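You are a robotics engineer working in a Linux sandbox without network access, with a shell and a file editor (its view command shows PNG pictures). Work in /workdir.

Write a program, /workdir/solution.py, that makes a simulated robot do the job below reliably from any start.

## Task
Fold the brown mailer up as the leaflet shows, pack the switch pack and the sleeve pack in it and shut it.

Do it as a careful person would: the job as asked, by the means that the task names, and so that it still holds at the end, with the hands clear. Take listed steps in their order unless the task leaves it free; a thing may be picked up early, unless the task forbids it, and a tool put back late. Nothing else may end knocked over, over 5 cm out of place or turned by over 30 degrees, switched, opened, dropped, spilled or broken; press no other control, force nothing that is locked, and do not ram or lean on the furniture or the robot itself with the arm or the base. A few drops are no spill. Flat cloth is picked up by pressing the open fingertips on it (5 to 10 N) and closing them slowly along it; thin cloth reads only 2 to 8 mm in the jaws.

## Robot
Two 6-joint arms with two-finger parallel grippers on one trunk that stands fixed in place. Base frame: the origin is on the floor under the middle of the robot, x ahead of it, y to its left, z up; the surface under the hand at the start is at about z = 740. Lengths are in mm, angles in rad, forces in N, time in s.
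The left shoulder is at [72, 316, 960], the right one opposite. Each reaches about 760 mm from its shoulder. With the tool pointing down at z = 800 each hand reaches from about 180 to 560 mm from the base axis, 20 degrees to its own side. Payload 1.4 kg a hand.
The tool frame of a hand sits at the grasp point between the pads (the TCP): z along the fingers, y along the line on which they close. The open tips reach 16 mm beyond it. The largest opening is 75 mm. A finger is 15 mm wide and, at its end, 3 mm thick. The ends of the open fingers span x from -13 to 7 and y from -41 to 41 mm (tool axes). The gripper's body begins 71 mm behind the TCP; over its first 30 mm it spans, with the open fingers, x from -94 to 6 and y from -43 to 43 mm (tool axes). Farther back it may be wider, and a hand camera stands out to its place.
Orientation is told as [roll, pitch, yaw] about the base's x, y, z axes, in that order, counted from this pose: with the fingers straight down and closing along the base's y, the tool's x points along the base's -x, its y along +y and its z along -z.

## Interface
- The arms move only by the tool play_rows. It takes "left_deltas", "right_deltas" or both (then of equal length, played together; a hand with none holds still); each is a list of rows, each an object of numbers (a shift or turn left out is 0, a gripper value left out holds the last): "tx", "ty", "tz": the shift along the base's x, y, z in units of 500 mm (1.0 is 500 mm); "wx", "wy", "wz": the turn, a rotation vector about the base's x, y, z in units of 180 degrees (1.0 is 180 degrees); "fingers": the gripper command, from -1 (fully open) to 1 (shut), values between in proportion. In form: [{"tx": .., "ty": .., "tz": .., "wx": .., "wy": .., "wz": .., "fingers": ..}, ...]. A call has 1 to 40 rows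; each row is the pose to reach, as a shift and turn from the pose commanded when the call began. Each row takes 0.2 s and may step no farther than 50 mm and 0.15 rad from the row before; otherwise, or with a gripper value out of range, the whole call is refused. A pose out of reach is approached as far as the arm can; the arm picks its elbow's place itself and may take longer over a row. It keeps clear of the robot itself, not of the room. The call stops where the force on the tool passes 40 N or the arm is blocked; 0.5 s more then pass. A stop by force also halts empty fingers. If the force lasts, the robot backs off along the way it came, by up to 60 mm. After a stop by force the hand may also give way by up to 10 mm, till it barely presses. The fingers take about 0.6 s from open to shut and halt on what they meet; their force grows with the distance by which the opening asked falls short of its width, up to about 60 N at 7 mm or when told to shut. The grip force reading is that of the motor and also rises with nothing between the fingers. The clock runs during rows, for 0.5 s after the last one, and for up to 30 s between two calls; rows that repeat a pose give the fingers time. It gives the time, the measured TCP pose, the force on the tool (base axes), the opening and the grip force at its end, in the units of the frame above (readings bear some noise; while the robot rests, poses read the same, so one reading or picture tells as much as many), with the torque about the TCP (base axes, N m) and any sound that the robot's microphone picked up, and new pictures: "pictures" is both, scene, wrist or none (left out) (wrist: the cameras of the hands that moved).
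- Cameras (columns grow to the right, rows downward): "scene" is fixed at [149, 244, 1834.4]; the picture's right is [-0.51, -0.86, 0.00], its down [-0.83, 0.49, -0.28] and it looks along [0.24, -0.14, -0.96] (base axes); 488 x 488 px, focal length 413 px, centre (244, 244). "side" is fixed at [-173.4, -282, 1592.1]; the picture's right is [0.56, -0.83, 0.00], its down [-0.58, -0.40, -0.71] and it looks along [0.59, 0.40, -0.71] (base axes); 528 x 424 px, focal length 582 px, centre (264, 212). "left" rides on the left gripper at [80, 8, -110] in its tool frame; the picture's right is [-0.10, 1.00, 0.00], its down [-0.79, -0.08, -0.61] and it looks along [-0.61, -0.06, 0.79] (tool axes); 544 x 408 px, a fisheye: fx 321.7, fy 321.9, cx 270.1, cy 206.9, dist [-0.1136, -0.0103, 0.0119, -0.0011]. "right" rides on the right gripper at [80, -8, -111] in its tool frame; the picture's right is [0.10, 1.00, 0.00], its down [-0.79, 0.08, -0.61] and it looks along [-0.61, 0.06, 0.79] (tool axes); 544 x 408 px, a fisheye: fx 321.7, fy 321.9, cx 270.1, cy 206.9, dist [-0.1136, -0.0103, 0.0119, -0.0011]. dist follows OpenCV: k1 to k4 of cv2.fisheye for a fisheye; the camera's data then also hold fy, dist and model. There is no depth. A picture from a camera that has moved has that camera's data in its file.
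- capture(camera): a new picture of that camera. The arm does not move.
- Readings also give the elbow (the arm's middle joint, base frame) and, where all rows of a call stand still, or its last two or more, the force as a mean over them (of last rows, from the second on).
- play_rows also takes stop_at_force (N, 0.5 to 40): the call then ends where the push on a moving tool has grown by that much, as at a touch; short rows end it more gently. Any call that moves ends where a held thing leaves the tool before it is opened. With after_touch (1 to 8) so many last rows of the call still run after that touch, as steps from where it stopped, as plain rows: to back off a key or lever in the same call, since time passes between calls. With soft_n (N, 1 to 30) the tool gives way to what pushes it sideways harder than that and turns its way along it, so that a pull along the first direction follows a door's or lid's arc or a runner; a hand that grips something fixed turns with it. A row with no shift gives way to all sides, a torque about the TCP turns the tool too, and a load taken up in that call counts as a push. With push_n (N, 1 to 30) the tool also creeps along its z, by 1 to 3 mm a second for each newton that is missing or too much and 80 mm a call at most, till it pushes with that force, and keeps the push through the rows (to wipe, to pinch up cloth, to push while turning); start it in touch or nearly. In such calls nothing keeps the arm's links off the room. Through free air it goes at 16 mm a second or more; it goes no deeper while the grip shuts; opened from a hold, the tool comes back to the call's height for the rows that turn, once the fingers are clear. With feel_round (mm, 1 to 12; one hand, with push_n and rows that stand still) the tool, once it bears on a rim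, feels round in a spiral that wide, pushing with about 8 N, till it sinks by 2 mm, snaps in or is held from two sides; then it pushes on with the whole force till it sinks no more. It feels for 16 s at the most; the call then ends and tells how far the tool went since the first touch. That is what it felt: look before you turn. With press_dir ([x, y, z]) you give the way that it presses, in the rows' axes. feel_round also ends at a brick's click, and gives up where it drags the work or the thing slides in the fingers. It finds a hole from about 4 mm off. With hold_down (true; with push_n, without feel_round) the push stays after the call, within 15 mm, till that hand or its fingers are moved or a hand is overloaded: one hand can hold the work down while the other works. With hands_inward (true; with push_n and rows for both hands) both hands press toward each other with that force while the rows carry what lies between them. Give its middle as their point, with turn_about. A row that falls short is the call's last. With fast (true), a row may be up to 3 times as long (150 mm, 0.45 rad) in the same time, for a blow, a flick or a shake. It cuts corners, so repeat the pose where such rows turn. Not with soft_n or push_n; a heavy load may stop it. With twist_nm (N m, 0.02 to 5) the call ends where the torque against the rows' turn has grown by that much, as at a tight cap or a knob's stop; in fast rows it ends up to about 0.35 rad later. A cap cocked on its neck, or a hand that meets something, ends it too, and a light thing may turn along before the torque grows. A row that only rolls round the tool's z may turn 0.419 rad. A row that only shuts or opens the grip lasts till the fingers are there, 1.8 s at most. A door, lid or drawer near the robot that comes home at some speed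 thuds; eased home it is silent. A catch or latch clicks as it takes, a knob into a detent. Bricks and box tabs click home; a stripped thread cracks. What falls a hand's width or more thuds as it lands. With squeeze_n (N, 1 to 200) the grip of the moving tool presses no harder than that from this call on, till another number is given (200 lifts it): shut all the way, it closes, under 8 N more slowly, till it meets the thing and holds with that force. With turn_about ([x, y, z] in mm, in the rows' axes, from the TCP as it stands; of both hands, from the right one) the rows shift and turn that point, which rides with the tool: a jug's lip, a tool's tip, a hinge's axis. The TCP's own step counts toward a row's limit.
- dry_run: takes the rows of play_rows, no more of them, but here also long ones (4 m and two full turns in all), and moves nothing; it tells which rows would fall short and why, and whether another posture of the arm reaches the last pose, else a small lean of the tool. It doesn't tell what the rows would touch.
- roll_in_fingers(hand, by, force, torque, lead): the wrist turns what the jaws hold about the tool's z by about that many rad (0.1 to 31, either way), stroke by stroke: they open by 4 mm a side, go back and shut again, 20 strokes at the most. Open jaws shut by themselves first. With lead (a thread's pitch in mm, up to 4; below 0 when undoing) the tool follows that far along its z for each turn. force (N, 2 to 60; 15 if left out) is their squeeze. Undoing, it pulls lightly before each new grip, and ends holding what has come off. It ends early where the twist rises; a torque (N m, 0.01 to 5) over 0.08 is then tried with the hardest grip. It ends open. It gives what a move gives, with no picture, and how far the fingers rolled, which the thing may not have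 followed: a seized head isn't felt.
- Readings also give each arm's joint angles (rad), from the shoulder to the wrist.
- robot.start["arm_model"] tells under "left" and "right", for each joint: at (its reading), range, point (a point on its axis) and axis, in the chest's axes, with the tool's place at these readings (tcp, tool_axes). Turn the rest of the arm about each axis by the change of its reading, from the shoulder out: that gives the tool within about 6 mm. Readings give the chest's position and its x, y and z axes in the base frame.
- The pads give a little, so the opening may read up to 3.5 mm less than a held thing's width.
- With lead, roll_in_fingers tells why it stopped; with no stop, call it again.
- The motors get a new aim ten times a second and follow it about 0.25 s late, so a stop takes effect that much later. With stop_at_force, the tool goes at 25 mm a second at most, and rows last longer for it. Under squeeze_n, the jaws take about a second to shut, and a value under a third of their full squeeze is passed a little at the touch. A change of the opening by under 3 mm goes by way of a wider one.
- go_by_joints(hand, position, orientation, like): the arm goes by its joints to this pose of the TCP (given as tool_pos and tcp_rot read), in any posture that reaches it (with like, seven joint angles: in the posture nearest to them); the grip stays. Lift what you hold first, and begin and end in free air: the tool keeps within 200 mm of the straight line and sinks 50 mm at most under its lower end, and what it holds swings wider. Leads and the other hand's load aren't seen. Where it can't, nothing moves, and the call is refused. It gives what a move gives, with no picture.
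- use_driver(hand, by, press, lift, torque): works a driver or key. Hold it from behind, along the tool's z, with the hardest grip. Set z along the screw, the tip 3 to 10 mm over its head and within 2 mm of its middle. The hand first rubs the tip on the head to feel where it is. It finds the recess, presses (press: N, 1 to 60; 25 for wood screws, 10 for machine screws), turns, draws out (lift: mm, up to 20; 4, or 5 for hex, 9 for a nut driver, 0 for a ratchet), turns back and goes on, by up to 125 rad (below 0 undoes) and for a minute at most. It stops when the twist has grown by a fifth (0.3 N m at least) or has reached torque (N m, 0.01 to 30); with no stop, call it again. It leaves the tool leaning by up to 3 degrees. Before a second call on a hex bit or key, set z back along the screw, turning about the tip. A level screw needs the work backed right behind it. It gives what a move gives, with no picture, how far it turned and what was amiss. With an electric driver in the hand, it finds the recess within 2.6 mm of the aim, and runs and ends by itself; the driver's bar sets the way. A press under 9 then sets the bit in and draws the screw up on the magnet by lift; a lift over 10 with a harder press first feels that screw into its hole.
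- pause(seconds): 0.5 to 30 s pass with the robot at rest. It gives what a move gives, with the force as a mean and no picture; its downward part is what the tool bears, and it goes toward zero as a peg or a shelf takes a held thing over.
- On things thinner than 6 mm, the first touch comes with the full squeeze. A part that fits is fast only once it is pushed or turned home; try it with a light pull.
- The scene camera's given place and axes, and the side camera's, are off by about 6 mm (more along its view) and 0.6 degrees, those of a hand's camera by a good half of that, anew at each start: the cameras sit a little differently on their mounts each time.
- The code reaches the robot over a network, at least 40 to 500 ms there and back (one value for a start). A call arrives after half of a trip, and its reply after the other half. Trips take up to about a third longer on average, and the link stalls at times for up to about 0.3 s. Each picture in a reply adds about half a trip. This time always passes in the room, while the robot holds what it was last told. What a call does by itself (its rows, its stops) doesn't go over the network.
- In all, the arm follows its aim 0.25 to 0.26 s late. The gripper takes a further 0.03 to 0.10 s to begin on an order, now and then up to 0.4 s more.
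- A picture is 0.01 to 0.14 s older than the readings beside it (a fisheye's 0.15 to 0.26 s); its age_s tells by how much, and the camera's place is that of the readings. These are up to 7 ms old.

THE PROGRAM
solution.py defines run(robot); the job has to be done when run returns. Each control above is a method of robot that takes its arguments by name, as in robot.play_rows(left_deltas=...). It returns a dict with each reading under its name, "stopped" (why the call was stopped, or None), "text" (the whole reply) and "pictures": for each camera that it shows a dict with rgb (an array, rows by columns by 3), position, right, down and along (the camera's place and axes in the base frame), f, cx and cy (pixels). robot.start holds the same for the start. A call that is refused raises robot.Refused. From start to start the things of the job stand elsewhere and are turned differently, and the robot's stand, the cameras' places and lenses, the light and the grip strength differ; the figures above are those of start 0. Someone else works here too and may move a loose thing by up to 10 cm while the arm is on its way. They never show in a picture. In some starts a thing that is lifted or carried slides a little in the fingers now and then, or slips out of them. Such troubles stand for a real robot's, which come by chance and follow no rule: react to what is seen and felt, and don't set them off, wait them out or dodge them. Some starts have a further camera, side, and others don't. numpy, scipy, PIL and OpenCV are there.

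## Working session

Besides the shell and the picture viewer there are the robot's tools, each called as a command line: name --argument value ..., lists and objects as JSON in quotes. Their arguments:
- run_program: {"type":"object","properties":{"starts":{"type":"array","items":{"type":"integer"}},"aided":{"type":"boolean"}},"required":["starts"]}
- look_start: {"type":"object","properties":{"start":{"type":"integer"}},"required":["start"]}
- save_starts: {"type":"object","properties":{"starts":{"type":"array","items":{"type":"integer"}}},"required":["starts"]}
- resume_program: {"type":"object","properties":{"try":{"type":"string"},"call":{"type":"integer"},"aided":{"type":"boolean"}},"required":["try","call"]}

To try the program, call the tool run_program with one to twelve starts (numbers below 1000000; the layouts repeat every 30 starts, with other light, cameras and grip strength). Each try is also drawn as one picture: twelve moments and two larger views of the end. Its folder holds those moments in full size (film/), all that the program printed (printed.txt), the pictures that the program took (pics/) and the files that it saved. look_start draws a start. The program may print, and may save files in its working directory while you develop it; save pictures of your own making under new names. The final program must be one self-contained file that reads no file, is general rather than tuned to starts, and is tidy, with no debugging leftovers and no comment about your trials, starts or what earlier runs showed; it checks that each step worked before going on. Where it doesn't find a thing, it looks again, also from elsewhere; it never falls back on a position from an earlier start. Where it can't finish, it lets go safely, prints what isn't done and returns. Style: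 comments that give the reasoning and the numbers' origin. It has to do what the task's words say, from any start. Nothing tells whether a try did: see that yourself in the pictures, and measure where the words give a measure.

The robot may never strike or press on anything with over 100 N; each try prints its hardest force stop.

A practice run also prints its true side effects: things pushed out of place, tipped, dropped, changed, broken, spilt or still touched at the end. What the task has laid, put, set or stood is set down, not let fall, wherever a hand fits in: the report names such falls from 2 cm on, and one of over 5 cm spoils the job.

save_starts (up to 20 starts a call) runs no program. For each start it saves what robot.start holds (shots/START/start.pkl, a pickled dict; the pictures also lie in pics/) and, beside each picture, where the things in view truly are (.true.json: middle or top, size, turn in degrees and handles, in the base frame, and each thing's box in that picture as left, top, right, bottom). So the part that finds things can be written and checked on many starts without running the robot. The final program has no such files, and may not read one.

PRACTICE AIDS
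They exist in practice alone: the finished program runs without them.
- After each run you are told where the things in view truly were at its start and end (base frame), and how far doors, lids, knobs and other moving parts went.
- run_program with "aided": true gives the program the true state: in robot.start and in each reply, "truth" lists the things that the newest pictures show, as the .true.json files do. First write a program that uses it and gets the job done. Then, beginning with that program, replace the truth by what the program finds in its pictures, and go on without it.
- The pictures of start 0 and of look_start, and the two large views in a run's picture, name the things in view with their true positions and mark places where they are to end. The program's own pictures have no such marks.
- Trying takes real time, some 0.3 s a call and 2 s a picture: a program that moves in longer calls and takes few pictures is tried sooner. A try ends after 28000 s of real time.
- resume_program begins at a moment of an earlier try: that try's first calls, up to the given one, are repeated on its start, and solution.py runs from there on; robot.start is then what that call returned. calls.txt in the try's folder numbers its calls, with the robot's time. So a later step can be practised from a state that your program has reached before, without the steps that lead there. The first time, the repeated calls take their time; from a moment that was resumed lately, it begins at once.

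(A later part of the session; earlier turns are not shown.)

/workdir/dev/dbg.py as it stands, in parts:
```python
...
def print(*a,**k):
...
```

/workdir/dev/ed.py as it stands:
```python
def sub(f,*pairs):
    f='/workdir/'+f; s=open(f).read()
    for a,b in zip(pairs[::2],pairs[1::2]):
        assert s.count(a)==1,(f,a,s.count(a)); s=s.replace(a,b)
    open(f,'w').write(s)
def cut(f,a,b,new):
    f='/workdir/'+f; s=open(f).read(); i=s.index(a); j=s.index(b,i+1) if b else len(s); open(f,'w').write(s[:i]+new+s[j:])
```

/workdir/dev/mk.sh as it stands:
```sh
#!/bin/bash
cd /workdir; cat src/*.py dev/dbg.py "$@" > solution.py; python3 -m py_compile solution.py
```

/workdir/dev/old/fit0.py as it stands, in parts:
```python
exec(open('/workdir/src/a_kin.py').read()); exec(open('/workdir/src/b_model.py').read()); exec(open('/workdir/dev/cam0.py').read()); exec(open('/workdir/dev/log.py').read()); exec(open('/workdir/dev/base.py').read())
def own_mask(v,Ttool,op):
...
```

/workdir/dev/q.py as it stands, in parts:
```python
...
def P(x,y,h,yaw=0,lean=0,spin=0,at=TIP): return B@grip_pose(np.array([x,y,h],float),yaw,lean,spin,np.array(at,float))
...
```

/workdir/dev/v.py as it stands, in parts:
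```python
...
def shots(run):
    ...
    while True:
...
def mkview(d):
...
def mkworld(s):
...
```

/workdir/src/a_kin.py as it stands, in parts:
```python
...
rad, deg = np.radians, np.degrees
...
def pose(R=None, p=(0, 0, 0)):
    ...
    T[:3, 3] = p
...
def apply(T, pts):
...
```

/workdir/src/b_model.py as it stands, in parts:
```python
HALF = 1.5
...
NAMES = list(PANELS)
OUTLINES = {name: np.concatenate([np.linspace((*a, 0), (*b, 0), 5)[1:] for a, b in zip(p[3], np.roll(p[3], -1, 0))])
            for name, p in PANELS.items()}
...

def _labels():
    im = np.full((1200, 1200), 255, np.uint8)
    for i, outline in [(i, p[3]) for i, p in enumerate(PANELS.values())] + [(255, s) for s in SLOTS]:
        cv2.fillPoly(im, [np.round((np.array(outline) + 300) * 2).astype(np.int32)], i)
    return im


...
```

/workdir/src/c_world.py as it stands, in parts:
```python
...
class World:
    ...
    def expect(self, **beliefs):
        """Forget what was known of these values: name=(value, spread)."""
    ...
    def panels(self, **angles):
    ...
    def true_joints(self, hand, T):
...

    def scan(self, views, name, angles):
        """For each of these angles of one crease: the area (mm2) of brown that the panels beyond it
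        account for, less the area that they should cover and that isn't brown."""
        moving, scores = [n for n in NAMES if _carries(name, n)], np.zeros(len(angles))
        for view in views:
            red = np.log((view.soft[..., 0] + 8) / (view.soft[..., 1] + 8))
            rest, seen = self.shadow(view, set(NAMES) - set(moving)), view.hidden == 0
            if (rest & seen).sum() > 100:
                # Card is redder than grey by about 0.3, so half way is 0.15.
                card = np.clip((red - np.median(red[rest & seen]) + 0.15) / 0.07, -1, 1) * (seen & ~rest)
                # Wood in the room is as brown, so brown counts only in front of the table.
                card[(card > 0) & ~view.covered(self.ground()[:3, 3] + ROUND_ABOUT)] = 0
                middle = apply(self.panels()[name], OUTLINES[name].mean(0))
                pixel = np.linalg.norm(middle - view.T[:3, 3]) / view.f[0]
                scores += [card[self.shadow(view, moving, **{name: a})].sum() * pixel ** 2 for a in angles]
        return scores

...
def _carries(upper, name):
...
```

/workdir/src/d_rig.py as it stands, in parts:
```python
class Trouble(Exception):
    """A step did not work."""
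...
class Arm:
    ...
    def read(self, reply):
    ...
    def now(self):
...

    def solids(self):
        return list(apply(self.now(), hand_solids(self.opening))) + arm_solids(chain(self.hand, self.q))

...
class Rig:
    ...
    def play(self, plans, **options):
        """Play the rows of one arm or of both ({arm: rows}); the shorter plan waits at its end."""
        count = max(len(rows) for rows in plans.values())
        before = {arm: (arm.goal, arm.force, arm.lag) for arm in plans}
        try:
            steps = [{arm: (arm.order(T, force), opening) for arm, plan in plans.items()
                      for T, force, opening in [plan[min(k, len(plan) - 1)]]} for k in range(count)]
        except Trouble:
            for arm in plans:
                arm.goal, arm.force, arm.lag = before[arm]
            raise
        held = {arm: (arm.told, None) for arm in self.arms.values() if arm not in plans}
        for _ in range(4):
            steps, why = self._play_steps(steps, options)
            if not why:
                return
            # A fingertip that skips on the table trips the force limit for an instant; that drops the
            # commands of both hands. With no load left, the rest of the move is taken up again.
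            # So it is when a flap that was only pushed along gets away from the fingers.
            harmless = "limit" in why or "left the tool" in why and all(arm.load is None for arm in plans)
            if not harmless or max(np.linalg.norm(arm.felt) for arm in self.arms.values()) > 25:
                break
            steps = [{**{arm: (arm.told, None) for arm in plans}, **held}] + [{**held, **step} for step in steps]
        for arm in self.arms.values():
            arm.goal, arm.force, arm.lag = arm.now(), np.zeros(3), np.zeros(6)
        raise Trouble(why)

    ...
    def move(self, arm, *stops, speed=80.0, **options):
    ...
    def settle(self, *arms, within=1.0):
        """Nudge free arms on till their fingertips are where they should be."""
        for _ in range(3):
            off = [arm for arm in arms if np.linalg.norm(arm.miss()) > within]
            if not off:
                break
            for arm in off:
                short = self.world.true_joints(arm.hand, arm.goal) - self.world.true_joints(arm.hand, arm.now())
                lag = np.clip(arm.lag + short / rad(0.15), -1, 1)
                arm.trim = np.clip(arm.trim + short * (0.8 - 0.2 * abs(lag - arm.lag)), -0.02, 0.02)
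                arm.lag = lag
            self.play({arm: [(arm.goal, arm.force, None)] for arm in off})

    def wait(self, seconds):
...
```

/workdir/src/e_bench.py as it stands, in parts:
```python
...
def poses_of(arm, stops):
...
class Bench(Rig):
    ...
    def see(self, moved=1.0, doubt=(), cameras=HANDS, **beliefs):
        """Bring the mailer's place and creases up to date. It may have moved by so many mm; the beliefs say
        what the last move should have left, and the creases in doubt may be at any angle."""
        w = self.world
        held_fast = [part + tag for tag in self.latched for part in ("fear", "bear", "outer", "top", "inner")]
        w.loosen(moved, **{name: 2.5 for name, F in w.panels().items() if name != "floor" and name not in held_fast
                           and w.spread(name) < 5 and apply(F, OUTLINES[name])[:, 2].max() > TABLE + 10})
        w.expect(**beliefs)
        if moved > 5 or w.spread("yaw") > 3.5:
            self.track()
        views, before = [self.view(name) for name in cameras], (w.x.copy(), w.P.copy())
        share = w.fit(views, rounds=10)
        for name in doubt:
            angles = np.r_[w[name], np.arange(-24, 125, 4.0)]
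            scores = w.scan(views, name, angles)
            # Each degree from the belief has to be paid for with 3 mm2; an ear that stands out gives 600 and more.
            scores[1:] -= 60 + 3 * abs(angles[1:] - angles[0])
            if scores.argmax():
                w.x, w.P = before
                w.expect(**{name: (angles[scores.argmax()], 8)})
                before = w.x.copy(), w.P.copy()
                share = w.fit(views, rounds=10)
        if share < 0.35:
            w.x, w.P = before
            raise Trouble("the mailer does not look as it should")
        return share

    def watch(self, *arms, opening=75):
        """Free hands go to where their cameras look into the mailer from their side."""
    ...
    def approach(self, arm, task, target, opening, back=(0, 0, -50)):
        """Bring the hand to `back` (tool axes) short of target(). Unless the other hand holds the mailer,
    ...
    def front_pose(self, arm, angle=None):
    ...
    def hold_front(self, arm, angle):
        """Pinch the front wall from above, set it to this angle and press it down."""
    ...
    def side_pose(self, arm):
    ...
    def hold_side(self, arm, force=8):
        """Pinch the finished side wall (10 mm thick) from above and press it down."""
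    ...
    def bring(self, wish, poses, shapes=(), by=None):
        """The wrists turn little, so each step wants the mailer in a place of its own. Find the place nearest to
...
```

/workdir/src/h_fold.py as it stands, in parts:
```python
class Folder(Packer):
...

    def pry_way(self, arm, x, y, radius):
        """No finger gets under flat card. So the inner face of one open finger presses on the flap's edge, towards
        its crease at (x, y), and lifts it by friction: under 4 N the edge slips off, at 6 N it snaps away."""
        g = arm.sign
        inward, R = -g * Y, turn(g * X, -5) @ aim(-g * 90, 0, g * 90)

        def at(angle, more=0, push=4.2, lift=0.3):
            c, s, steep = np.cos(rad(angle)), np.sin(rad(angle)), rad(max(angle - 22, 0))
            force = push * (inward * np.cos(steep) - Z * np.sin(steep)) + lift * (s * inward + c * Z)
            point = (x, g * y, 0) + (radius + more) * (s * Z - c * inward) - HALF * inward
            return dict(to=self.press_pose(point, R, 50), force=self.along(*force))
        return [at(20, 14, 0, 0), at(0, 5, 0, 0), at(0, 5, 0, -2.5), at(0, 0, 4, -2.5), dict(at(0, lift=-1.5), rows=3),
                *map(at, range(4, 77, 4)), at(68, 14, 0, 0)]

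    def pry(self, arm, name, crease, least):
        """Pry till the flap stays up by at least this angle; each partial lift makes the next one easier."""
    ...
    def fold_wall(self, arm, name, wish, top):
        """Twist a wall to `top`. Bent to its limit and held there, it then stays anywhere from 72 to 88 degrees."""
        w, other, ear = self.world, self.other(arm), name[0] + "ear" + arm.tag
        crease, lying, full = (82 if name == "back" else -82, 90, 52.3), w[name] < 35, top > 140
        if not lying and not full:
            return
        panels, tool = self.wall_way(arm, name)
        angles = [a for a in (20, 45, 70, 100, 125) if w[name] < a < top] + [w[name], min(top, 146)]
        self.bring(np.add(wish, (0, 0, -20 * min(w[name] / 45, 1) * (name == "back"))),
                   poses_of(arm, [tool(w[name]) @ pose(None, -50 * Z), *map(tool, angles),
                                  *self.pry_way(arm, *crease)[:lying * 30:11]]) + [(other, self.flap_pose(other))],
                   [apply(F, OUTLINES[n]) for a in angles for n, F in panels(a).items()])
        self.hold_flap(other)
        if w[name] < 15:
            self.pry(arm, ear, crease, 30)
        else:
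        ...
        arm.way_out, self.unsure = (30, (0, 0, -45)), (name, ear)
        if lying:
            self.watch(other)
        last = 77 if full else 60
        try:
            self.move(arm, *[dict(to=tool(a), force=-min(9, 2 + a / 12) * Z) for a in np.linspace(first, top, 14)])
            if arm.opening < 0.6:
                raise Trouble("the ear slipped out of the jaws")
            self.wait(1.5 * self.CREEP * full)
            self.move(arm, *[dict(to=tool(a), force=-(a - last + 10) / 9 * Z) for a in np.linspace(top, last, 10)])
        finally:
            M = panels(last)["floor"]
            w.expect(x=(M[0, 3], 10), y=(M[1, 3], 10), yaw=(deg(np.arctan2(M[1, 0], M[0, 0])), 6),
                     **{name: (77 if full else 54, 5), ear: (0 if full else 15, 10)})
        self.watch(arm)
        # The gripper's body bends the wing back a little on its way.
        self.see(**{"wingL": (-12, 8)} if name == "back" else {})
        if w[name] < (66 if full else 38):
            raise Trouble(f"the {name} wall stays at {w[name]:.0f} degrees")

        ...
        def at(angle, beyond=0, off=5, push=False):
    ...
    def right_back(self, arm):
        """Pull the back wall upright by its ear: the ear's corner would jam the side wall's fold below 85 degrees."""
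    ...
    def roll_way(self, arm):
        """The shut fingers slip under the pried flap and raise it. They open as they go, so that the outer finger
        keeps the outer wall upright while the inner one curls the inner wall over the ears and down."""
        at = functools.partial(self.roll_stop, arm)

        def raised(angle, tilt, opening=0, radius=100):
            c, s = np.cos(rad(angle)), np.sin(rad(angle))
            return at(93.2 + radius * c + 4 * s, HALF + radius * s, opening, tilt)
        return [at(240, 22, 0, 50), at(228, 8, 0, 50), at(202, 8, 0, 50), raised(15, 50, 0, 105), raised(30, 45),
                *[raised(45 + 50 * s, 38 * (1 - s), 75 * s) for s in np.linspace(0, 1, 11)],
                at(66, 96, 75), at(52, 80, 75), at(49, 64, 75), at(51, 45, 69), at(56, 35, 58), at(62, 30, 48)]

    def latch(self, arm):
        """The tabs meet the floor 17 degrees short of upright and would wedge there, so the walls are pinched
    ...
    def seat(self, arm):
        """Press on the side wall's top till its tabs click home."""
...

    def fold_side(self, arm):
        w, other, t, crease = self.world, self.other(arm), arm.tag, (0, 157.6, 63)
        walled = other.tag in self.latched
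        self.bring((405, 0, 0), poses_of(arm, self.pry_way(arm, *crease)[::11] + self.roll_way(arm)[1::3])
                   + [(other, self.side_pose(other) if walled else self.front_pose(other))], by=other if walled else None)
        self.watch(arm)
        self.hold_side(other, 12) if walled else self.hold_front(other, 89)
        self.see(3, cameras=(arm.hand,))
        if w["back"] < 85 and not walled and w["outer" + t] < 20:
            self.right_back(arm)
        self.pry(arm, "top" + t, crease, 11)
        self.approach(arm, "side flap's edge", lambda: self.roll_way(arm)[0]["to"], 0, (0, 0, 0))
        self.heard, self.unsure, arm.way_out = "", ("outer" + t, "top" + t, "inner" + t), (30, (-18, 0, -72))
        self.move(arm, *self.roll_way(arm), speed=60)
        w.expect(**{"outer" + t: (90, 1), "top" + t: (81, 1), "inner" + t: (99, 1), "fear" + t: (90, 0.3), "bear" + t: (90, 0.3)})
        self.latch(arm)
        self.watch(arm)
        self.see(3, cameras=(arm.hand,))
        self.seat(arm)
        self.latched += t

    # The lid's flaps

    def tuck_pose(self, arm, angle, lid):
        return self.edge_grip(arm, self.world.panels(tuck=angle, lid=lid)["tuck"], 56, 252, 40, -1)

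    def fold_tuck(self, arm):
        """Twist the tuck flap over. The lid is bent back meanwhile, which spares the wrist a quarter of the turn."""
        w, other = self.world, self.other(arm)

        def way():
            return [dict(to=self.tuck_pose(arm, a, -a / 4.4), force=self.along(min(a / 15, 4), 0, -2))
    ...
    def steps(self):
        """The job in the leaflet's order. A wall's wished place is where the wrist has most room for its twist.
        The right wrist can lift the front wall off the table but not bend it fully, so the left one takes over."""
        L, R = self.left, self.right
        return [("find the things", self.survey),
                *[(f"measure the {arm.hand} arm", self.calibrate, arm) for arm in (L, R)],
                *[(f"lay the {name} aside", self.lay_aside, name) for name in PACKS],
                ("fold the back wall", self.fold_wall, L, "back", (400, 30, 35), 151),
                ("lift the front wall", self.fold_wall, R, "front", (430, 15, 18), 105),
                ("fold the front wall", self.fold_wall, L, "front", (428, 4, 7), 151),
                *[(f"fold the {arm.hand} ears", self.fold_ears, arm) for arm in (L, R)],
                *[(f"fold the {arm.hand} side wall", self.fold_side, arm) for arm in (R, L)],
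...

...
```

```bash
cd /workdir/dev; sed -i "s#f='/workdir/'+f;#f='/workdir/'+(f if '/' in f else 'src/'+f);#" ed.py; python3 - <<'E'
from ed import *
sub('d_rig.py','''    def solids(self):
        return list(''','''    def shortfall(self):
        return self.world.true_joints(self.hand, self.goal) - self.world.true_joints(self.hand, self.now())

    def solids(self):
        return list(''',
'''                short = self.world.true_joints(arm.hand, arm.goal) - self.world.true_joints(arm.hand, arm.now())
''','''                short = arm.shortfall()
''')
sub('c_world.py','''    def scan(self, views, name, angles):
        """For each of these angles of one crease: the area (mm2) of brown that the panels beyond it
        account for, less the area that they should cover and that isn't brown."""
        moving, scores = [n for n in NAMES if _carries(name, n)], np.zeros(len(angles))''',
'''    def scan(self, views, names, angles):
        """For each row of angles of these creases: the area (mm2) of brown that the panels beyond the first
        crease account for, less the area that they should cover and that isn't brown."""
        moving, scores = [n for n in NAMES if _carries(names[0], n)], np.zeros(len(angles))''',
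'''**{name: a})].sum()''','''**dict(zip(names, a)))].sum()''')
cut('e_bench.py','''        for name in doubt:
''','''                before = w.x.copy(), w.P.copy()
''','''        for name in doubt:
            names, angles = [name], np.arange(-24, 125, 4.0)[:, None]
            if name.startswith("outer"):
                names, angles = [part + name[-1] for part in ("outer", "top", "inner")], SIDE_SHAPES
            angles = np.r_[[[w[n] for n in names]], angles]
            scores = w.scan(views, names, angles)
            # Each degree from the belief has to be paid for with 3 mm2; an ear that stands out gives 600 and more.
            scores[1:] -= 60 + 3 * abs(angles[1:] - angles[0]).max(1)
            if scores.argmax():
                w.x, w.P = before
                w.expect(**{n: (angle, 8) for n, angle in zip(names, angles[scores.argmax()])})
''')
sub('b_model.py','''def _labels():''','''# What a side flap's three creases spring back to, from a fold that was barely begun to a latched one.
SIDE_SHAPES = [(0, 8, 0), (12, 14, 0), (25, 25, 0), (40, 30, 0), (48, 50, 10), (50, 50, 40), (51, 42, 66), (51, 56, 66),
               (90, 81, 99)]


def _labels():''')
sub('h_fold.py',
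'''    def pry_way(self, arm, x, y, radius):''','''    def pry_way(self, arm, x, y, radius, top):''',
'''*map(at, range(4, 77, 4)), at(68, 14, 0, 0)]''','''*map(at, range(4, top + 1, 4)), at(top - 8, 14, 0, 0)]''',
'''90, 52.3), w[name]''','''90, 52.3, 76), w[name]''',
'''[w[name], min(top, 146)]''','''[w[name], top]''',
'''            self.wait(1.5 * self.CREEP * full)
''','''            if full:
                # The crease takes 0.8 N m, under which the wrist gives way by 5 degrees: ask for that much more.
                arm.trim[3:] = np.clip(arm.shortfall()[3:], -0.11, 0.11)
                self.move(arm, dict(force=-10 * Z, rows=2))
                self.wait(1.5 * self.CREEP)
                arm.trim[3:] = 0
''',
'''        finally:
            M = panels''','''        finally:
            arm.trim[3:] = 0
            M = panels''',
'''                self.wait(1.5 * self.CREEP)
                arm.trim[3:] = 0
''','''                self.wait(1.5 * self.CREEP)
                arm.trim[3:] = 0
''',
'''(400, 30, 35), 151)''','''(400, 30, 35), 152)''',
'''        return [at(240, 22, 0, 50),''','''
        def astride(angle):
            a, tilt = rad(angle - 3), 86 - angle
            return at(93.2 + 50 * (np.cos(a) - np.cos(rad(tilt))), HALF + 50 * (np.sin(a) + np.sin(rad(tilt))), 50, tilt)
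        outer = self.world["outer" + arm.tag]
        if outer > 30:      # it has sprung open again and hovers over the ears: take it between the open fingers
            way = [astride(a) for a in np.linspace(max(outer - 12, 36), 90, 7)]
            return [dict(way[0], to=way[0]["to"] @ pose(None, -60 * Z)), *way, at(51, 45, 50), at(56, 35, 50), at(62, 30, 48)]
        return [at(240, 22, 0, 50),''')
cut('h_fold.py','''    def fold_side(self, arm):''','''    # The lid's flaps''','''    def fold_side(self, arm):
        w, other, t = self.world, self.other(arm), arm.tag
        crease = -40, 157.6, 63, 68     # near the front, where the gripper's body clears the lid's wing
        walled = other.tag in self.latched
        self.bring((405, 0, 0), poses_of(arm, self.pry_way(arm, *crease)[::11] + self.roll_way(arm)[1::3])
                   + [(other, self.side_pose(other) if walled else self.front_pose(other))], by=other if walled else None)
        self.watch(arm)
        if 30 < w["outer" + t] < 80 and not walled:
            self.right_back(other)
        self.hold_side(other, 12) if walled else self.hold_front(other, 89)
        self.see(3, cameras=(arm.hand,))
        if w["outer" + t] <= 30:
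            self.pry(arm, "top" + t, crease, 11 - max(w["outer" + t], 0))
            if w["back"] < (84 if walled else 89):
                self.right_back(arm)
        if w["outer" + t] < 80:
            self.approach(arm, "side flap's edge", lambda: self.roll_way(arm)[0]["to"], self.roll_way(arm)[0]["open"], (0, 0, 0))
            self.heard, self.unsure, arm.way_out = "", ("outer" + t,), (30, (-18, 0, -72))
            self.move(arm, *self.roll_way(arm), speed=60)
            w.expect(**{"outer" + t: (90, 1), "top" + t: (81, 1), "inner" + t: (99, 1),
                        "fear" + t: (90, 0.3), "bear" + t: (90, 0.3)})
            self.latch(arm)
            self.watch(arm)
            self.see(3, () if "click" in self.heard else self.unsure, (arm.hand,))
        if w["outer" + t] < 80:
            raise Trouble("the side wall springs open")
        self.unsure = ("outer" + t,)
        self.seat(arm)
        self.latched += t

''')
E
python3 - <<'E'
import re
s=open('/workdir/src/h_fold.py').read()
s=s.replace('''        finally:
            arm.trim[3:] = 0
''','''        finally:
''')
open('/workdir/src/h_fold.py','w').write(s)
from ed import *
sub('d_rig.py','''            arm.goal, arm.force, arm.lag = arm.now(), np.zeros(3), np.zeros(6)''','''            arm.goal, arm.force, arm.lag, arm.trim = arm.now(), np.zeros(3), np.zeros(6), np.zeros(6)''')
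E
python3 mock.py 3 0 26 | cut -c1-200
python3 - <<'E'
from v import *
for run,n in (("072_start3",261),("072_start19",249),("072_start3",239)):
    s=[x for x in shots(run) if x['n']==n][0]; w=mkworld(s); vs=[mkview(d) for d in s['views']]
    print(w.scan(vs,["outerR","topR","innerR"],np.array(SIDE_SHAPES)).round())
E
```

```text
start 3
   edge 275 near 752  t977 cpu 19
start 0
   edge 185 near 633  t985 cpu 20
start 26
   find the things [392.  27.  14.] t9 cpu0 d0 L thing stand_back/travel=-17 L arm stand_back/travel=-12 
   edge 280 near 769  t951 cpu 18Traceback (most recent call last):
  File "<stdin>", line 4, in <module>
  File "<string>", line 225, in scan
NameError: name 'name' is not defined. Did you mean: 'names'?
```

```bash
cd /workdir/dev; python3 - <<'E'
from ed import *
sub('c_world.py','''apply(self.panels()[name], OUTLINES[name].mean(0))''','''apply(self.panels()[names[-1]], OUTLINES[names[-1]].mean(0))''')
from v import *
for run,n in (("072_start3",261),("072_start19",249),("072_start3",239)):
    s=[x for x in shots(run) if x['n']==n][0]; w=mkworld(s); vs=[mkview(d) for d in s['views']]
    print(w.scan(vs,["outerR","topR","innerR"],np.array(SIDE_SHAPES)).round())
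E
cd ..; bash dev/mk.sh; cat src/f_setup.py src/g_packs.py
```

```text
[-9615. -9901. -4179. -1136.   387.   335.   352.   326.   107.]
[-10400.  -9930.  -3908.  -1063.    354.    371.    396.    356.     51.]
[6695. 6203. 2742.  318. -215. -245. -208. -189.   49.]


class Setup(Bench):
    """Finding the things, and measuring the arms against the flat blank."""

    def stand_back(self, *arms):
        """The arms fold up and swing outwards as far as is safe, where they hide least from the scene camera."""
        for arm in arms:
            self.release(arm)
            poses = [pose(turn(Z, arm.sign * yaw), (60, arm.sign * 300, 975)) @ hand_at(195 * X, aim(0, 8))
                     for yaw in range(80, 0, -10)]
            points = self.obstacles(arm)
            self.travel(arm, max(poses, key=lambda T: min(arm.clearance(T, {75}, points), 20)), 75)

    def note_table(self, view):
        """Furniture may stand beyond the table's ends, so the arms stay within 5 cm of them."""
        self.table = Table(view)
        self.things = {"leaflet": self.table.leaflet, "tray": self.table.tray}
        for arm, end in zip((self.right, self.left), self.table.ends):
            arm.bound = max(arm.bound, min(abs(end), 620) + 50)

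    def survey(self):
        w = self.world
        w.expect(x=(430, 15), y=(30, 15))       # only the middle of the search, which covers all that the arms reach
        self.note_table(self.view("scene"))
        self.stand_back(self.left, self.right)
        for camera in self.fixed:
            view = self.view(camera)
            score, x, y, yaw = find_mailer(view, w, 300, np.arange(-180, 180, 3.0))
            if score > 0.5:
                w.expect(x=(x, 15), y=(y, 15), yaw=(yaw, 4))
                w.fit([view], rounds=10)
                self.overview = [view]
                return self.note_things()
        raise Trouble("the flat mailer is not to be seen")

    def note_things(self):
        """Read the table and the packs from the survey's picture, with the camera's place as it is now known."""
        view = self.overview[0]
        view.T = self.world.camera(view)
        self.note_table(view)
        self.packs = {}
        for name in PACKS:
            self.note_pack(name, find_pack(view, name, (450, 0), 620))

    def note_pack(self, name, T):
        self.packs[name] = T
        self.things.pop(name, None)
        if T is not None:
            half = PACKS[name][0] / 2
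            self.things[name] = apply(T, lattice(-half, half, 10))

    def seat_camera(self, arm, view):
        """Find how the hand's camera sits on its mount from where it sees the two open fingertips."""
        mount = self.given_mount[arm.hand]
        tips = finger_tips(view, mount, 75)
        if tips is None:
            return False
        model = [(5, s * 38.5, 15.5) for s in (1, -1)]
        fit = optimize.least_squares(lambda d: (view.project(mount @ pose(None, d), model) - tips).ravel(), np.zeros(3))
        if abs(fit.fun).max() > 2 or abs(fit.x).max() > 16:
            return False
        self.world.mount[arm.hand] = mount @ pose(None, fit.x)
        return True

    def viewpoint(self, arm, back, height, yaw, lean, spin):
        """A pose over the middle of the blank, leaning more or standing farther back where it must."""
        g, middle, points = arm.sign, apply(self.bench(), 45 * X), self.obstacles(arm)
        away = middle - (60, 300 * g, TABLE)
        bearing = deg(np.arctan2(away[1], away[0]))
        poses = [hand_at(middle - (back + farther) * unit(away) + height * Z, aim(bearing + g * yaw, lean + more, g * spin))
                 for farther in (0, 25, -25, 50, -50, 80, -80, 120) for more in range(0, 31, 6)]
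        return next((T for T in poses if arm.room(T) > 0.2 and arm.clearance(T, {75}, points) > 35), arm.goal)

    def calibrate(self, arm):
        """The joints read up to 4 degrees wrong, which is some 3 cm at the fingers. The blank's outline is known,
        so pictures of it from six postures give these errors, to about half a millimetre at the fingers."""
        w, seated, good = self.world, False, 0
        postures = ((-20, 90, 0, 25, 0), (0, 60, -50, 40, 30), (30, 70, 0, 10, 70), (-40, 60, 0, 45, 0),
                    (20, 60, 45, 35, -50), (60, 50, 0, 0, -75))
        for posture in postures * 2:
            self.travel(arm, self.viewpoint(arm, *posture), 0 if seated else 75)
            self.track()
            view, before = self.view(arm.hand), (w.x.copy(), w.P.copy())
            seated = seated or self.seat_camera(arm, view)
            if seated and w.fit([view], rounds=12) > 0.7:
                good += 1
            else:
                w.x, w.P = before
            arm.goal = arm.now()
            if good == len(postures):
                self.measured += 1
                self.note_things()
                return self.rest(arm)
        raise Trouble(f"the {arm.hand} hand's camera does not make out the blank")


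class Packer(Setup):
    """Handling the two packs."""

    def locate(self, name):
        """Find a pack on the table: from above, then with the arms out of the way, then with the hands' cameras."""
        def search(camera):
            self.note_pack(name, find_pack(self.view(camera), name, (450, 0), 620))
            return self.packs[name] is not None
        if search("scene"):
            return
        self.stand_back(self.left, self.right)
        if search("scene"):
            return
        for arm in self.arms.values():
            self.travel(arm, hand_at((330, arm.sign * 400, 960), aim(arm.sign * 15, 5)), 75)
            if search(arm.hand):
                return
        raise Trouble(f"the {name} is not to be seen")

    def grasps(self, arm, name, P, plain=False):
        """The tool poses, best first, that take a pack at P across its width with the tips 4 mm over the table.
        Only a plain one, upright at the middle, fits into the box."""
        height = PACKS[name][0][2]
        card = self.card()
        points = np.concatenate([[(0, 0, 0)], card[card[:, 2] > TABLE + 6],
                                 *(p for other, p in self.things.items() if other != name)])
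        kinds = itertools.product((8, 0, 20, 30, 40, -12, -25), (0, 9, -9), (0, -30, 30))
        for lean, tilt, along in sorted(kinds, key=lambda k: abs(k[0] - 8) + 2 * abs(k[1]) + abs(k[2]) / 2)[:2 if plain else None]:
            poses = [P @ pose(turn(Z, flip)) @ hand_at((along, 0, 4 + abs(tilt) / 2 - height / 2), turn(X, tilt) @ aim(0, lean))
                     for flip in (0, 180)]
            for T in sorted(poses, key=lambda T: -arm.room(T)):
                if min(arm.room(T), arm.room(shifted(T, 45 * Z))) > 0.07 and arm.clearance(T, {75}, points, 0) > 4:
                    yield T

    def grasp(self, arm, name, plain=False):
        return next(self.grasps(arm, name, self.packs[name], plain), None)

    def carrier(self, name):
        """The arm on the pack's side."""
        if self.packs[name] is None:
            self.locate(name)
        return self.left if self.packs[name][1, 3] > self.world["y"] else self.right

    def pick(self, arm, name, plain=False):
        """Hover over the pack till its own camera sees it where it was thought to be, then take it and lift it."""
        size = PACKS[name][0]
        self.release(arm)
        for _ in range(4):
            believed, T = self.packs[name], self.grasp(arm, name, plain)
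            if T is None:
                raise Trouble(f"the {arm.hand} hand can't take the {name} as it lies")
            self.travel(arm, shifted(T, 45 * Z), 75)
            seen = find_pack(self.view(arm.hand), name, believed[:3, 3], 30)
            if seen is None:
                self.locate(name)
                continue
            self.note_pack(name, seen)
            if np.linalg.norm(seen[:3, 3] - believed[:3, 3]) < 12 and abs(seen[:3, 0] @ believed[:3, 0]) > 0.98:
                break
        else:
            raise Trouble(f"the {name} is not where it seems to be")
        T = seen @ pose(turn(Z, 180 * (seen[:3, 0] @ believed[:3, 0] < 0))) @ inv(believed) @ T
        arm.task, arm.way_out = name, (75, T[2, :3] * 45)
        self.move(arm, shifted(T, 24 * Z), speed=60)
        self.settle(arm, within=3)
        self.move(arm, T, speed=50)
        # 15 N holds a pack many times over and doesn't crush it.
        self.move(arm, dict(open=0, rows=6), squeeze_n=15)
        self.check_grip(arm, name)
        self.note_pack(name, None)
        arm.load = inv(T) @ seen, size / 2
        self.move(arm, shifted(T, 25 * Z))

    @staticmethod
    def check_grip(arm, name):
        if abs(arm.opening - PACKS[name][0][1]) > 6:
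            raise Trouble(f"the {name} is not in the {arm.hand} hand")

    def set_down(self, arm, name, T, out):
        """Lower the pack till it bears on something, open only a little, and rise by `out`."""
        self.move(arm, shifted(T, 12 * Z))
        self.settle(arm, within=2)
        self.move(arm, T, dict(force=-2 * Z), speed=40)
        self.check_grip(arm, name)
        arm.load, arm.way_out = None, (PACKS[name][0][1] + 8, T[:3, :3].T @ out)
        self.move(arm, dict(open=arm.way_out[0], force=-Z, rows=3), squeeze_n=200)
        self.release(arm)

    def in_the_way(self, name, P):
        """By how much a pack at P is nearer than 315 mm to where the mailer is folded: the side flaps reach
        223 mm, and the fingers work beyond them."""
        middle = min(400, self.table.near / self.table.back[0] - 290), 10
        half = PACKS[name][0] / 2
        return 315 - np.linalg.norm(apply(P, lattice(-half, half, 30))[:, :2] - middle, axis=1).min()

    def parking(self, arm, name):
        """The tool pose that lays the carried pack aside, on the bare table, where a plain grasp can take it."""
        (seat, half), table = arm.load, self.table
        tree, here = cKDTree(np.concatenate([self.card(), *self.things.values()])), arm.goal @ seat
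        places = [pose(turn(Z, yaw), (x, arm.sign * y, TABLE + half[2]))
                  for x in np.arange(table.edge + 60, 560, 25) for y in range(280, 480, 15) for yaw in range(0, 360, 20)]
        for P in sorted(places, key=lambda P: 4 * max(0, self.in_the_way(name, P) + 35) - 20 * P[:3, 0] @ here[:3, 0]
                        + np.linalg.norm(P[:3, 3] - here[:3, 3]) / 4):
            points = apply(P, lattice(-half, half, 30))
            if (points[:, 0].min() > table.edge + 25 and table.ends[0] + 25 < points[:, 1].min()
                    and points[:, 1].max() < table.ends[1] - 25 and tree.query(points)[0].min() > 30
                    and min(arm.room(shifted(P, h * Z) @ inv(seat)) for h in (0, 45)) > 0.1
                    and arm.clearance(shifted(P, 9 * Z) @ inv(seat), {75}, tree.data, 0) > 4
                    and any(arm.room(T) > 0.2 for T in self.grasps(arm, name, P, True))):
                return P @ inv(seat)
        return shifted(arm.goal, -25 * Z)

    def lay_aside(self, name):
        """Move a pack that lies in the way of the folding, or where no plain grasp can take it."""
        arm = self.carrier(name)
        if self.grasp(arm, name, True) is not None and (self.latched or self.in_the_way(name, self.packs[name]) < 0):
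            return
        try:
            self.pick(arm, name)
            T, seat = self.parking(arm, name), arm.load[0]
            self.travel(arm, shifted(T, 25 * Z))
            self.set_down(arm, name, T, 45 * Z)
        finally:
            arm.load = None
        self.note_pack(name, T @ seat)
        self.rest(arm)

    def box_pose(self, arm, level, lean=8):
        return self.put((-1, 0, level + 5), aim(-arm.sign * 90, lean))

    def pack(self, name, level):
        """Lay a pack into the box, on this level. The box is first turned by 48 degrees towards the carrying arm,
        so that the wrist clears the open lid."""
        self.lay_aside(name)
        arm = self.carrier(name)
        holder, above = self.other(arm), (88 - level) * Z
        self.bring((400, 0, arm.sign * 48), [(holder, self.side_pose(holder)), (arm, self.box_pose(arm, level)),
                                             (arm, shifted(self.box_pose(arm, level), above))], by=holder)
        self.rest(holder)
        self.watch(arm)
        self.see(3, cameras=("scene", arm.hand))
        try:
            self.pick(arm, name, True)
            lean = deg(np.arcsin(np.hypot(*arm.goal[:2, 2])))
            for _ in range(3):
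                self.travel(arm, shifted(self.box_pose(arm, level, lean), above + self.along(-10, 0, 0)))
                if not self.track():
                    break
            self.check_grip(arm, name)
            self.set_down(arm, name, self.box_pose(arm, level, lean), above + self.along(-8, 0, 0))
        finally:
            arm.load = None
        self.watch(arm)
        self.see(3, cameras=("scene", arm.hand))
```

```bash
cd /workdir/dev; python3 - <<'E'
from ed import *
sub('h_fold.py','''else self.unsure, (arm.hand,))''','''else self.unsure, ("scene", arm.hand))''')
E
cd ..; bash dev/mk.sh
```

```text
(no output)
```

run_program --starts '[3,19,0,8]' --aided true

```text
start 3: the program ran to its end; ended at 1487 s after 673 calls; force stops 1, the hardest at 40 N; side effects: none; picture: runs/073_start3/film.png
truly, at the start (base frame, mm): brown mailer middle [389.0, 71.0, 742.0], turned -83.0 degrees; switch pack middle [399.0, -279.0, 749.0], turned -32.0 degrees; brown mailer inside top [393.0, 71.0, 743.0], turned -83.0 degrees; sleeve pack middle [617.0, 483.0, 748.0], turned -118.0 degrees; brown mailer right front ear middle [318.0, -54.0, 742.0], turned to -0.0 degrees (shut 90.0, open 0.0); brown mailer front wall middle [303.0, 60.0, 742.0], turned to -0.0 degrees (shut 90.0, open 0.0); brown mailer right outer wall middle [404.0, -52.0, 742.0], turned to -0.0 degrees (shut 90.0, open 0.0); brown mailer right wall top middle [408.0, -86.0, 742.0], turned to -0.0 degrees (shut 90.0, open 0.0); brown mailer right inner wall middle [412.0, -119.0, 742.0], turned to -0.0 degrees (shut 90.0, open 0.0); brown mailer left front ear middle [290.0, 174.0, 742.0], turned to -0.0 degrees (shut 90.0, open 0.0); brown mailer right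 back ear middle [488.0, -33.0, 742.0], turned to -0.0 degrees (shut 90.0, open 0.0); brown mailer back wall middle [475.0, 81.0, 742.0], turned to -0.0 degrees (shut 90.0, open 0.0); brown mailer left outer wall middle [374.0, 194.0, 742.0], turned to -0.0 degrees (shut 90.0, open 0.0); brown mailer left inner wall middle [366.0, 260.0, 742.0], turned to -0.0 degrees (shut 90.0, open 0.0); brown mailer left wall top middle [370.0, 227.0, 742.0], turned to -0.0 degrees (shut 90.0, open 0.0); brown mailer left back ear middle [460.0, 195.0, 742.0], turned to -0.0 degrees (shut 90.0, open 0.0)
truly, at the end (base frame, mm): rusty switch middle [410.0, -600.0, 744.0], turned -85.0 degrees; scrap tray middle [505.0, -490.0, 754.0], turned -90.0 degrees; brown mailer right wall top middle [409.0, -94.0, 803.0], turned to 80.9 degrees (shut 90.0, open 0.0); brown mailer right outer wall middle [408.0, -97.0, 772.0], turned to 89.6 degrees (shut 90.0, open 0.0); switch lead middle [555.0, -587.0, 742.0]; brown mailer left wall top middle [442.0, 84.0, 803.0], turned to 89.6 degrees (shut 90.0, open 0.0); brown mailer right inner wall middle [410.0, -90.0, 774.0], turned to 98.3 degrees (shut 90.0, open 0.0); brown mailer left outer wall middle [442.0, 87.0, 772.0], turned to 89.5 degrees (shut 90.0, open 0.0); bright switch middle [550.0, -625.0, 744.0], turned -96.0 degrees; brown mailer left inner wall middle [441.0, 80.0, 773.0], turned to 89.7 degrees (shut 90.0, open 0.0); brown mailer left lid wing middle [441.0, 75.0, 778.0], turned to 92.2 degrees (shut 90.0, open 0.0); brown mailer front wall middle [369.0, 5.0, 772.0], turned to 89.1 degrees (shut 90.0, open 0.0); brown mailer tuck flap middle [372.0, 5.0, 771.0], turned to 88.1 degrees (shut 90.0, open 0.0)
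truly, parts that move: brown mailer right front ear turns from 90 (shut) to 0 (open) degrees: -0 at the start, -30.1 to 158.3 on the way, 89.5 at the end; brown mailer front wall turns from 90 (shut) to 0 (open) degrees: -0 at the start, -0.1 to 148.3 on the way, 89.1 at the end; brown mailer right outer wall turns from 90 (shut) to 0 (open) degrees: -0 at the start, -9.6 to 90.3 on the way, 89.6 at the end; brown mailer right wall top turns from 90 (shut) to 0 (open) degrees: -0 at the start, -1.3 to 98.2 on the way, 80.9 at the end; brown mailer right inner wall turns from 90 (shut) to 0 (open) degrees: -0 at the start, -0.3 to 110.8 on the way, 98.3 at the end; brown mailer left front ear turns from 90 (shut) to 0 (open) degrees: -0 at the start, -25.6 to 154.1 on the way, 89.5 at the end; brown mailer right back ear turns from 90 (shut) to 0 (open) degrees: -0 at the start, -24.3 to 146.3 on the way, 89.5 at the end; brown mailer back wall turns from 90 (shut) to 0 (open) degrees: -0 at the start, -0.1 to 146.4 on the way, 91 at the end
Not done: shut the lid

start 19: the program ran to its end; ended at 713 s after 333 calls; force stops 1, the hardest at 40 N; side effects: none; picture: runs/073_start19/film.png
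truly, at the start (base frame, mm): brown mailer middle [545.0, 37.0, 742.0], turned 54.0 degrees; switch pack middle [554.0, -392.0, 749.0], turned -56.0 degrees; brown mailer inside top [542.0, 39.0, 743.0], turned 54.0 degrees; sleeve pack middle [435.0, 346.0, 748.0], turned 82.0 degrees; brown mailer tuck flap middle [340.0, 186.0, 741.0], turned to 0.0 degrees (shut 90.0, open 0.0); brown mailer left lid wing middle [344.0, 54.0, 742.0], turned to -0.0 degrees (shut 90.0, open 0.0); brown mailer lid middle [406.0, 138.0, 742.0], turned to 0.0 degrees (shut 90.0, open 0.0); brown mailer right lid wing middle [466.0, 223.0, 742.0], turned to -0.0 degrees (shut 90.0, open 0.0); brown mailer back wall middle [475.0, 88.0, 742.0], turned to -0.0 degrees (shut 90.0, open 0.0); brown mailer left back ear middle [409.0, -6.0, 742.0], turned to -0.0 degrees (shut 90.0, open 0.0); scrap tray middle [505.0, -590.0, 754.0], turned -90.0 degrees; rusty switch middle [410.0, -700.0, 744.0], turned -85.0 degrees; brown mailer right back ear middle [543.0, 180.0, 742.0], turned to -0.0 degrees (shut 90.0, open 0.0); brown mailer left outer wall middle [473.0, -64.0, 742.0], turned to -0.0 degrees (shut 90.0, open 0.0); brown mailer left wall top middle [453.0, -91.0, 742.0], turned to -0.0 degrees (shut 90.0, open 0.0); brown mailer left inner wall middle [433.0, -118.0, 742.0], turned to -0.0 degrees (shut 90.0, open 0.0)
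truly, at the end (base frame, mm): brown mailer middle [411.0, -4.0, 741.0], turned -92.0 degrees; switch pack middle [554.0, -392.0, 749.0], turned -56.0 degrees; brown mailer inside top [415.0, -4.0, 743.0], turned -92.0 degrees; sleeve pack middle [431.0, 416.0, 748.0], turned 80.0 degrees; scrap tray middle [505.0, -590.0, 754.0], turned -90.0 degrees; brown mailer left wall top middle [416.0, 128.0, 793.0], turned to 18.4 degrees (shut 90.0, open 0.0); brown mailer right lid wing middle [461.0, -110.0, 858.0], turned to 0.3 degrees (shut 90.0, open 0.0); brown mailer left inner wall middle [415.0, 105.0, 813.0], turned to 74.4 degrees (shut 90.0, open 0.0); brown mailer right wall top middle [408.0, -94.0, 803.0], turned to 85.9 degrees (shut 90.0, open 0.0); brown mailer right front ear middle [376.0, -93.0, 771.0], turned to 89.5 degrees (shut 90.0, open 0.0); brown mailer right outer wall middle [408.0, -97.0, 772.0], turned to 89.6 degrees (shut 90.0, open 0.0); brown mailer left outer wall middle [415.0, 108.0, 766.0], turned to 51.8 degrees (shut 90.0, open 0.0); rusty switch middle [410.0, -700.0, 744.0], turned -85.0 degrees; brown mailer left lid wing middle [476.0, 97.0, 858.0], turned to -17.3 degrees (shut 90.0, open 0.0); brown mailer left front ear middle [383.0, 87.0, 771.0], turned to 89.7 degrees (shut 90.0, open 0.0); brown mailer right inner wall middle [408.0, -90.0, 773.0], turned to 93.4 degrees (shut 90.0, open 0.0)
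truly, parts that move: brown mailer tuck flap turns from 90 (shut) to 0 (open) degrees: 0 at the start, 0 to 0.1 on the way, 0 at the end; brown mailer left lid wing turns from 90 (shut) to 0 (open) degrees: -0 at the start, -34.5 to 0.2 on the way, -17.3 at the end; brown mailer lid turns from 90 (shut) to 0 (open) degrees: 0 at the start, -9.3 to 0.2 on the way, -0 at the end; brown mailer right lid wing turns from 90 (shut) to 0 (open) degrees: -0 at the start, -0 to 0.4 on the way, 0.3 at the end; brown mailer back wall turns from 90 (shut) to 0 (open) degrees: -0 at the start, -0.1 to 146.7 on the way, 91.2 at the end; brown mailer left back ear turns from 90 (shut) to 0 (open) degrees: -0 at the start, -20.9 to 144.6 on the way, 87.7 at the end; brown mailer right back ear turns from 90 (shut) to 0 (open) degrees: -0 at the start, -25.2 to 143.2 on the way, 89.5 at the end; brown mailer left outer wall turns from 90 (shut) to 0 (open) degrees: -0 at the start, -1.1 to 91.1 on the way, 51.8 at the end
Not done: fold the left side wall; pack the switch pack; pac

start 0: the program crashed; ended at 59 s after 38 calls; force stops 0; side effects: none; picture: runs/073_start0/film.png
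truly, at the start (base frame, mm): brown mailer middle [401.0, 179.0, 742.0], turned -28.0 degrees; switch pack middle [436.0, -243.0, 749.0], turned 123.0 degrees; brown mailer inside top [403.0, 182.0, 743.0], turned -28.0 degrees; sleeve pack middle [453.0, 497.0, 748.0], turned -148.0 degrees; scrap tray middle [405.0, -490.0, 754.0], turned -90.0 degrees; rusty switch middle [310.0, -600.0, 744.0], turned -85.0 degrees; switch lead middle [455.0, -587.0, 742.0]; brown mailer left lid wing middle [389.0, 381.0, 742.0], turned to -0.0 degrees (shut 90.0, open 0.0); brown mailer left inner wall middle [232.0, 267.0, 742.0], turned to -0.0 degrees (shut 90.0, open 0.0); brown mailer left back ear middle [339.0, 308.0, 742.0], turned to -0.0 degrees (shut 90.0, open 0.0); bright switch middle [450.0, -625.0, 744.0], turned -96.0 degrees; brown mailer left wall top middle [261.0, 252.0, 742.0], turned to -0.0 degrees (shut 90.0, open 0.0); brown mailer left outer wall middle [291.0, 236.0, 742.0], turned to -0.0 degrees (shut 90.0, open 0.0); brown mailer lid middle [481.0, 332.0, 742.0], turned to 0.0 degrees (shut 90.0, open 0.0); brown mailer tuck flap middle [519.0, 404.0, 741.0], turned to 0.0 degrees (shut 90.0, open 0.0); brown mailer back wall middle [442.0, 256.0, 742.0], turned to -0.0 degrees (shut 90.0, open 0.0)
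truly, at the end (base frame, mm): brown mailer middle [401.0, 179.0, 742.0], turned -28.0 degrees; switch pack middle [436.0, -243.0, 749.0], turned 123.0 degrees; brown mailer inside top [403.0, 182.0, 743.0], turned -28.0 degrees; sleeve pack middle [453.0, 497.0, 748.0], turned -148.0 degrees; brown mailer back wall middle [442.0, 256.0, 742.0], turned to -0.0 degrees (shut 90.0, open 0.0); brown mailer front wall middle [361.0, 102.0, 742.0], turned to -0.0 degrees (shut 90.0, open 0.0); brown mailer left outer wall middle [291.0, 236.0, 742.0], turned to -0.0 degrees (shut 90.0, open 0.0); brown mailer right outer wall middle [511.0, 121.0, 742.0], turned to -0.0 degrees (shut 90.0, open 0.0); brown mailer left back ear middle [339.0, 308.0, 742.0], turned to -0.0 degrees (shut 90.0, open 0.0); brown mailer right back ear middle [543.0, 202.0, 742.0], turned to -0.0 degrees (shut 90.0, open 0.0); brown mailer left front ear middle [260.0, 156.0, 742.0], turned to -0.0 degrees (shut 90.0, open 0.0); brown mailer left wall top middle [261.0, 252.0, 742.0], turned to -0.0 degrees (shut 90.0, open 0.0); brown mailer right front ear middle [463.0, 50.0, 742.0], turned to -0.0 degrees (shut 90.0, open 0.0); brown mailer lid middle [481.0, 332.0, 742.0], turned to 0.0 degrees (shut 90.0, open 0.0); brown mailer right wall top middle [541.0, 106.0, 742.0], turned to -0.0 degrees (shut 90.0, open 0.0); brown mailer left inner wall middle [232.0, 267.0, 742.0], turned to -0.0 degrees (shut 90.0, open 0.0)
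truly, parts that move: brown mailer left lid wing turns from 90 (shut) to 0 (open) degrees: -0 at the start, -0 to -0 on the way, -0 at the end; brown mailer left inner wall turns from 90 (shut) to 0 (open) degrees: -0 at the start, -0 to -0 on the way, -0 at the end; brown mailer left back ear turns from 90 (shut) to 0 (open) degrees: -0 at the start, -0 to -0 on the way, -0 at the end; brown mailer left wall top turns from 90 (shut) to 0 (open) degrees: -0 at the start, -0 to -0 on the way, -0 at the end; brown mailer left outer wall turns from 90 (shut) to 0 (open) degrees: -0 at the start, -0 to -0 on the way, -0 at the end; brown mailer lid turns from 90 (shut) to 0 (open) degrees: 0 at the start, 0 to 0 on the way, 0 at the end; brown mailer tuck flap turns from 90 (shut) to 0 (open) degrees: 0 at the start, 0 to 0 on the way, 0 at the end; brown mailer back wall turns from 90 (shut) to 0 (open) degrees: -0 at the start, -0 to -0 on the way, -0 at the end
Traceback (most recent call last):
  File "solution.py", line 2143, in run
    try: s.work()
         ~~~~~~^^
  File "solution.py", line 2036, in work
    self.attempt(*steps[0])
    ~~~~~~~~~~~~^^^^^^^^^^^
  File "solution.py", line 2123, in attempt
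    try: super().attempt(what,step,*args)
         ~~~~~~~~~~~~~~~^^^^^^^^^^^^^^^^^
  File "solution.py", line 1347, in attempt
    return step(*args)
  File "solution.py", line 1442, in calibrate
    self.travel(arm, self.viewpoint(arm, *posture), 0 if seated else 75)
    ~~~~~~~~~~~^^^^^^^^^^^^^^^^^^^^^^^^^^^^^^^^^^^^^^^^^^^^^^^^^^^^^^^^^
  File "solution.py", line 1009, in travel
    rows = self.route(arm, T, opening)
  File "solution.py", line 981, in route
    target = (ends[k % 2] + (ends[1 - k % 2] - ends[k % 2]) * dice.random()
                             ~~~~~~~~~~~~~~~~^~~~~~~~~~~~~
TypeError: unsupported operand type(s) for -: 'float' and 'NoneType'

start 8: the program ran to its end; ended at 1016 s after 412 calls; force stops 0; side effects: none; picture: runs/073_start8/film.png
truly, at the start (base frame, mm): brown mailer middle [454.0, -96.0, 742.0], turned -45.0 degrees; switch pack middle [377.0, -462.0, 749.0], turned 162.0 degrees; brown mailer inside top [457.0, -93.0, 743.0], turned -45.0 degrees; sleeve pack middle [627.0, 268.0, 748.0], turned 15.0 degrees; brown mailer left front ear middle [312.0, -75.0, 742.0], turned to -0.0 degrees (shut 90.0, open 0.0); brown mailer front wall middle [392.0, -157.0, 742.0], turned to -0.0 degrees (shut 90.0, open 0.0); brown mailer left outer wall middle [366.0, -8.0, 742.0], turned to -0.0 degrees (shut 90.0, open 0.0); brown mailer left wall top middle [342.0, 16.0, 742.0], turned to -0.0 degrees (shut 90.0, open 0.0); brown mailer right front ear middle [474.0, -238.0, 742.0], turned to -0.0 degrees (shut 90.0, open 0.0); brown mailer left inner wall middle [319.0, 39.0, 742.0], turned to -0.0 degrees (shut 90.0, open 0.0); brown mailer right outer wall middle [541.0, -184.0, 742.0], turned to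 -0.0 degrees (shut 90.0, open 0.0); brown mailer left back ear middle [433.0, 46.0, 742.0], turned to -0.0 degrees (shut 90.0, open 0.0); brown mailer back wall middle [516.0, -35.0, 742.0], turned to -0.0 degrees (shut 90.0, open 0.0); brown mailer right wall top middle [565.0, -208.0, 742.0], turned to -0.0 degrees (shut 90.0, open 0.0); brown mailer right inner wall middle [589.0, -232.0, 742.0], turned to -0.0 degrees (shut 90.0, open 0.0); brown mailer right back ear middle [596.0, -117.0, 742.0], turned to -0.0 degrees (shut 90.0, open 0.0)
truly, at the end (base frame, mm): brown mailer middle [362.0, -16.0, 741.0], turned -104.0 degrees; switch pack middle [362.0, -16.0, 752.0], turned -104.0 degrees; brown mailer inside top [366.0, -17.0, 743.0], turned -104.0 degrees; sleeve pack middle [360.0, -16.0, 769.0], turned -103.0 degrees; brown mailer right lid wing middle [400.0, -133.0, 858.0], turned to 0.2 degrees (shut 90.0, open 0.0); brown mailer right wall top middle [341.0, -104.0, 803.0], turned to 84.2 degrees (shut 90.0, open 0.0); brown mailer right outer wall middle [340.0, -107.0, 772.0], turned to 89.5 degrees (shut 90.0, open 0.0); brown mailer right back ear middle [373.0, -111.0, 772.0], turned to 89.5 degrees (shut 90.0, open 0.0); brown mailer right inner wall middle [342.0, -100.0, 773.0], turned to 95.1 degrees (shut 90.0, open 0.0); brown mailer right front ear middle [309.0, -96.0, 772.0], turned to 89.5 degrees (shut 90.0, open 0.0); scrap tray middle [505.0, -640.0, 754.0], turned -90.0 degrees; brown mailer left wall top middle [383.0, 72.0, 802.0], turned to 91.6 degrees (shut 90.0, open 0.0); brown mailer left outer wall middle [384.0, 75.0, 772.0], turned to 89.5 degrees (shut 90.0, open 0.0); brown mailer left lid wing middle [456.0,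 68.0, 857.0], turned to -18.3 degrees (shut 90.0, open 0.0); brown mailer left inner wall middle [382.0, 68.0, 772.0], turned to 87.8 degrees (shut 90.0, open 0.0); brown mailer tuck flap middle [430.0, -32.0, 939.0], turned to 0.1 degrees (shut 90.0, open 0.0)
truly, parts that move: brown mailer left front ear turns from 90 (shut) to 0 (open) degrees: -0 at the start, -24 to 158.4 on the way, 89.5 at the end; brown mailer front wall turns from 90 (shut) to 0 (open) degrees: -0 at the start, -0 to 147.9 on the way, 87.6 at the end; brown mailer left outer wall turns from 90 (shut) to 0 (open) degrees: -0 at the start, -0.7 to 90.2 on the way, 89.5 at the end; brown mailer left wall top turns from 90 (shut) to 0 (open) degrees: -0 at the start, -1.1 to 98 on the way, 91.6 at the end; brown mailer right front ear turns from 90 (shut) to 0 (open) degrees: -0 at the start, -28.3 to 154.1 on the way, 89.5 at the end; brown mailer left inner wall turns from 90 (shut) to 0 (open) degrees: -0 at the start, -0.9 to 111.9 on the way, 87.8 at the end; brown mailer right outer wall turns from 90 (shut) to 0 (open) degrees: -0 at the start, -8.1 to 90.3 on the way, 89.5 at the end; brown mailer left back ear turns from 90 (shut) to 0 (open) degrees: -0 at the start, -21.3 to 144.8 on the way, 89.5 at the end
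Not done: fold the tuck flap; fold the left wing; fold the r
```

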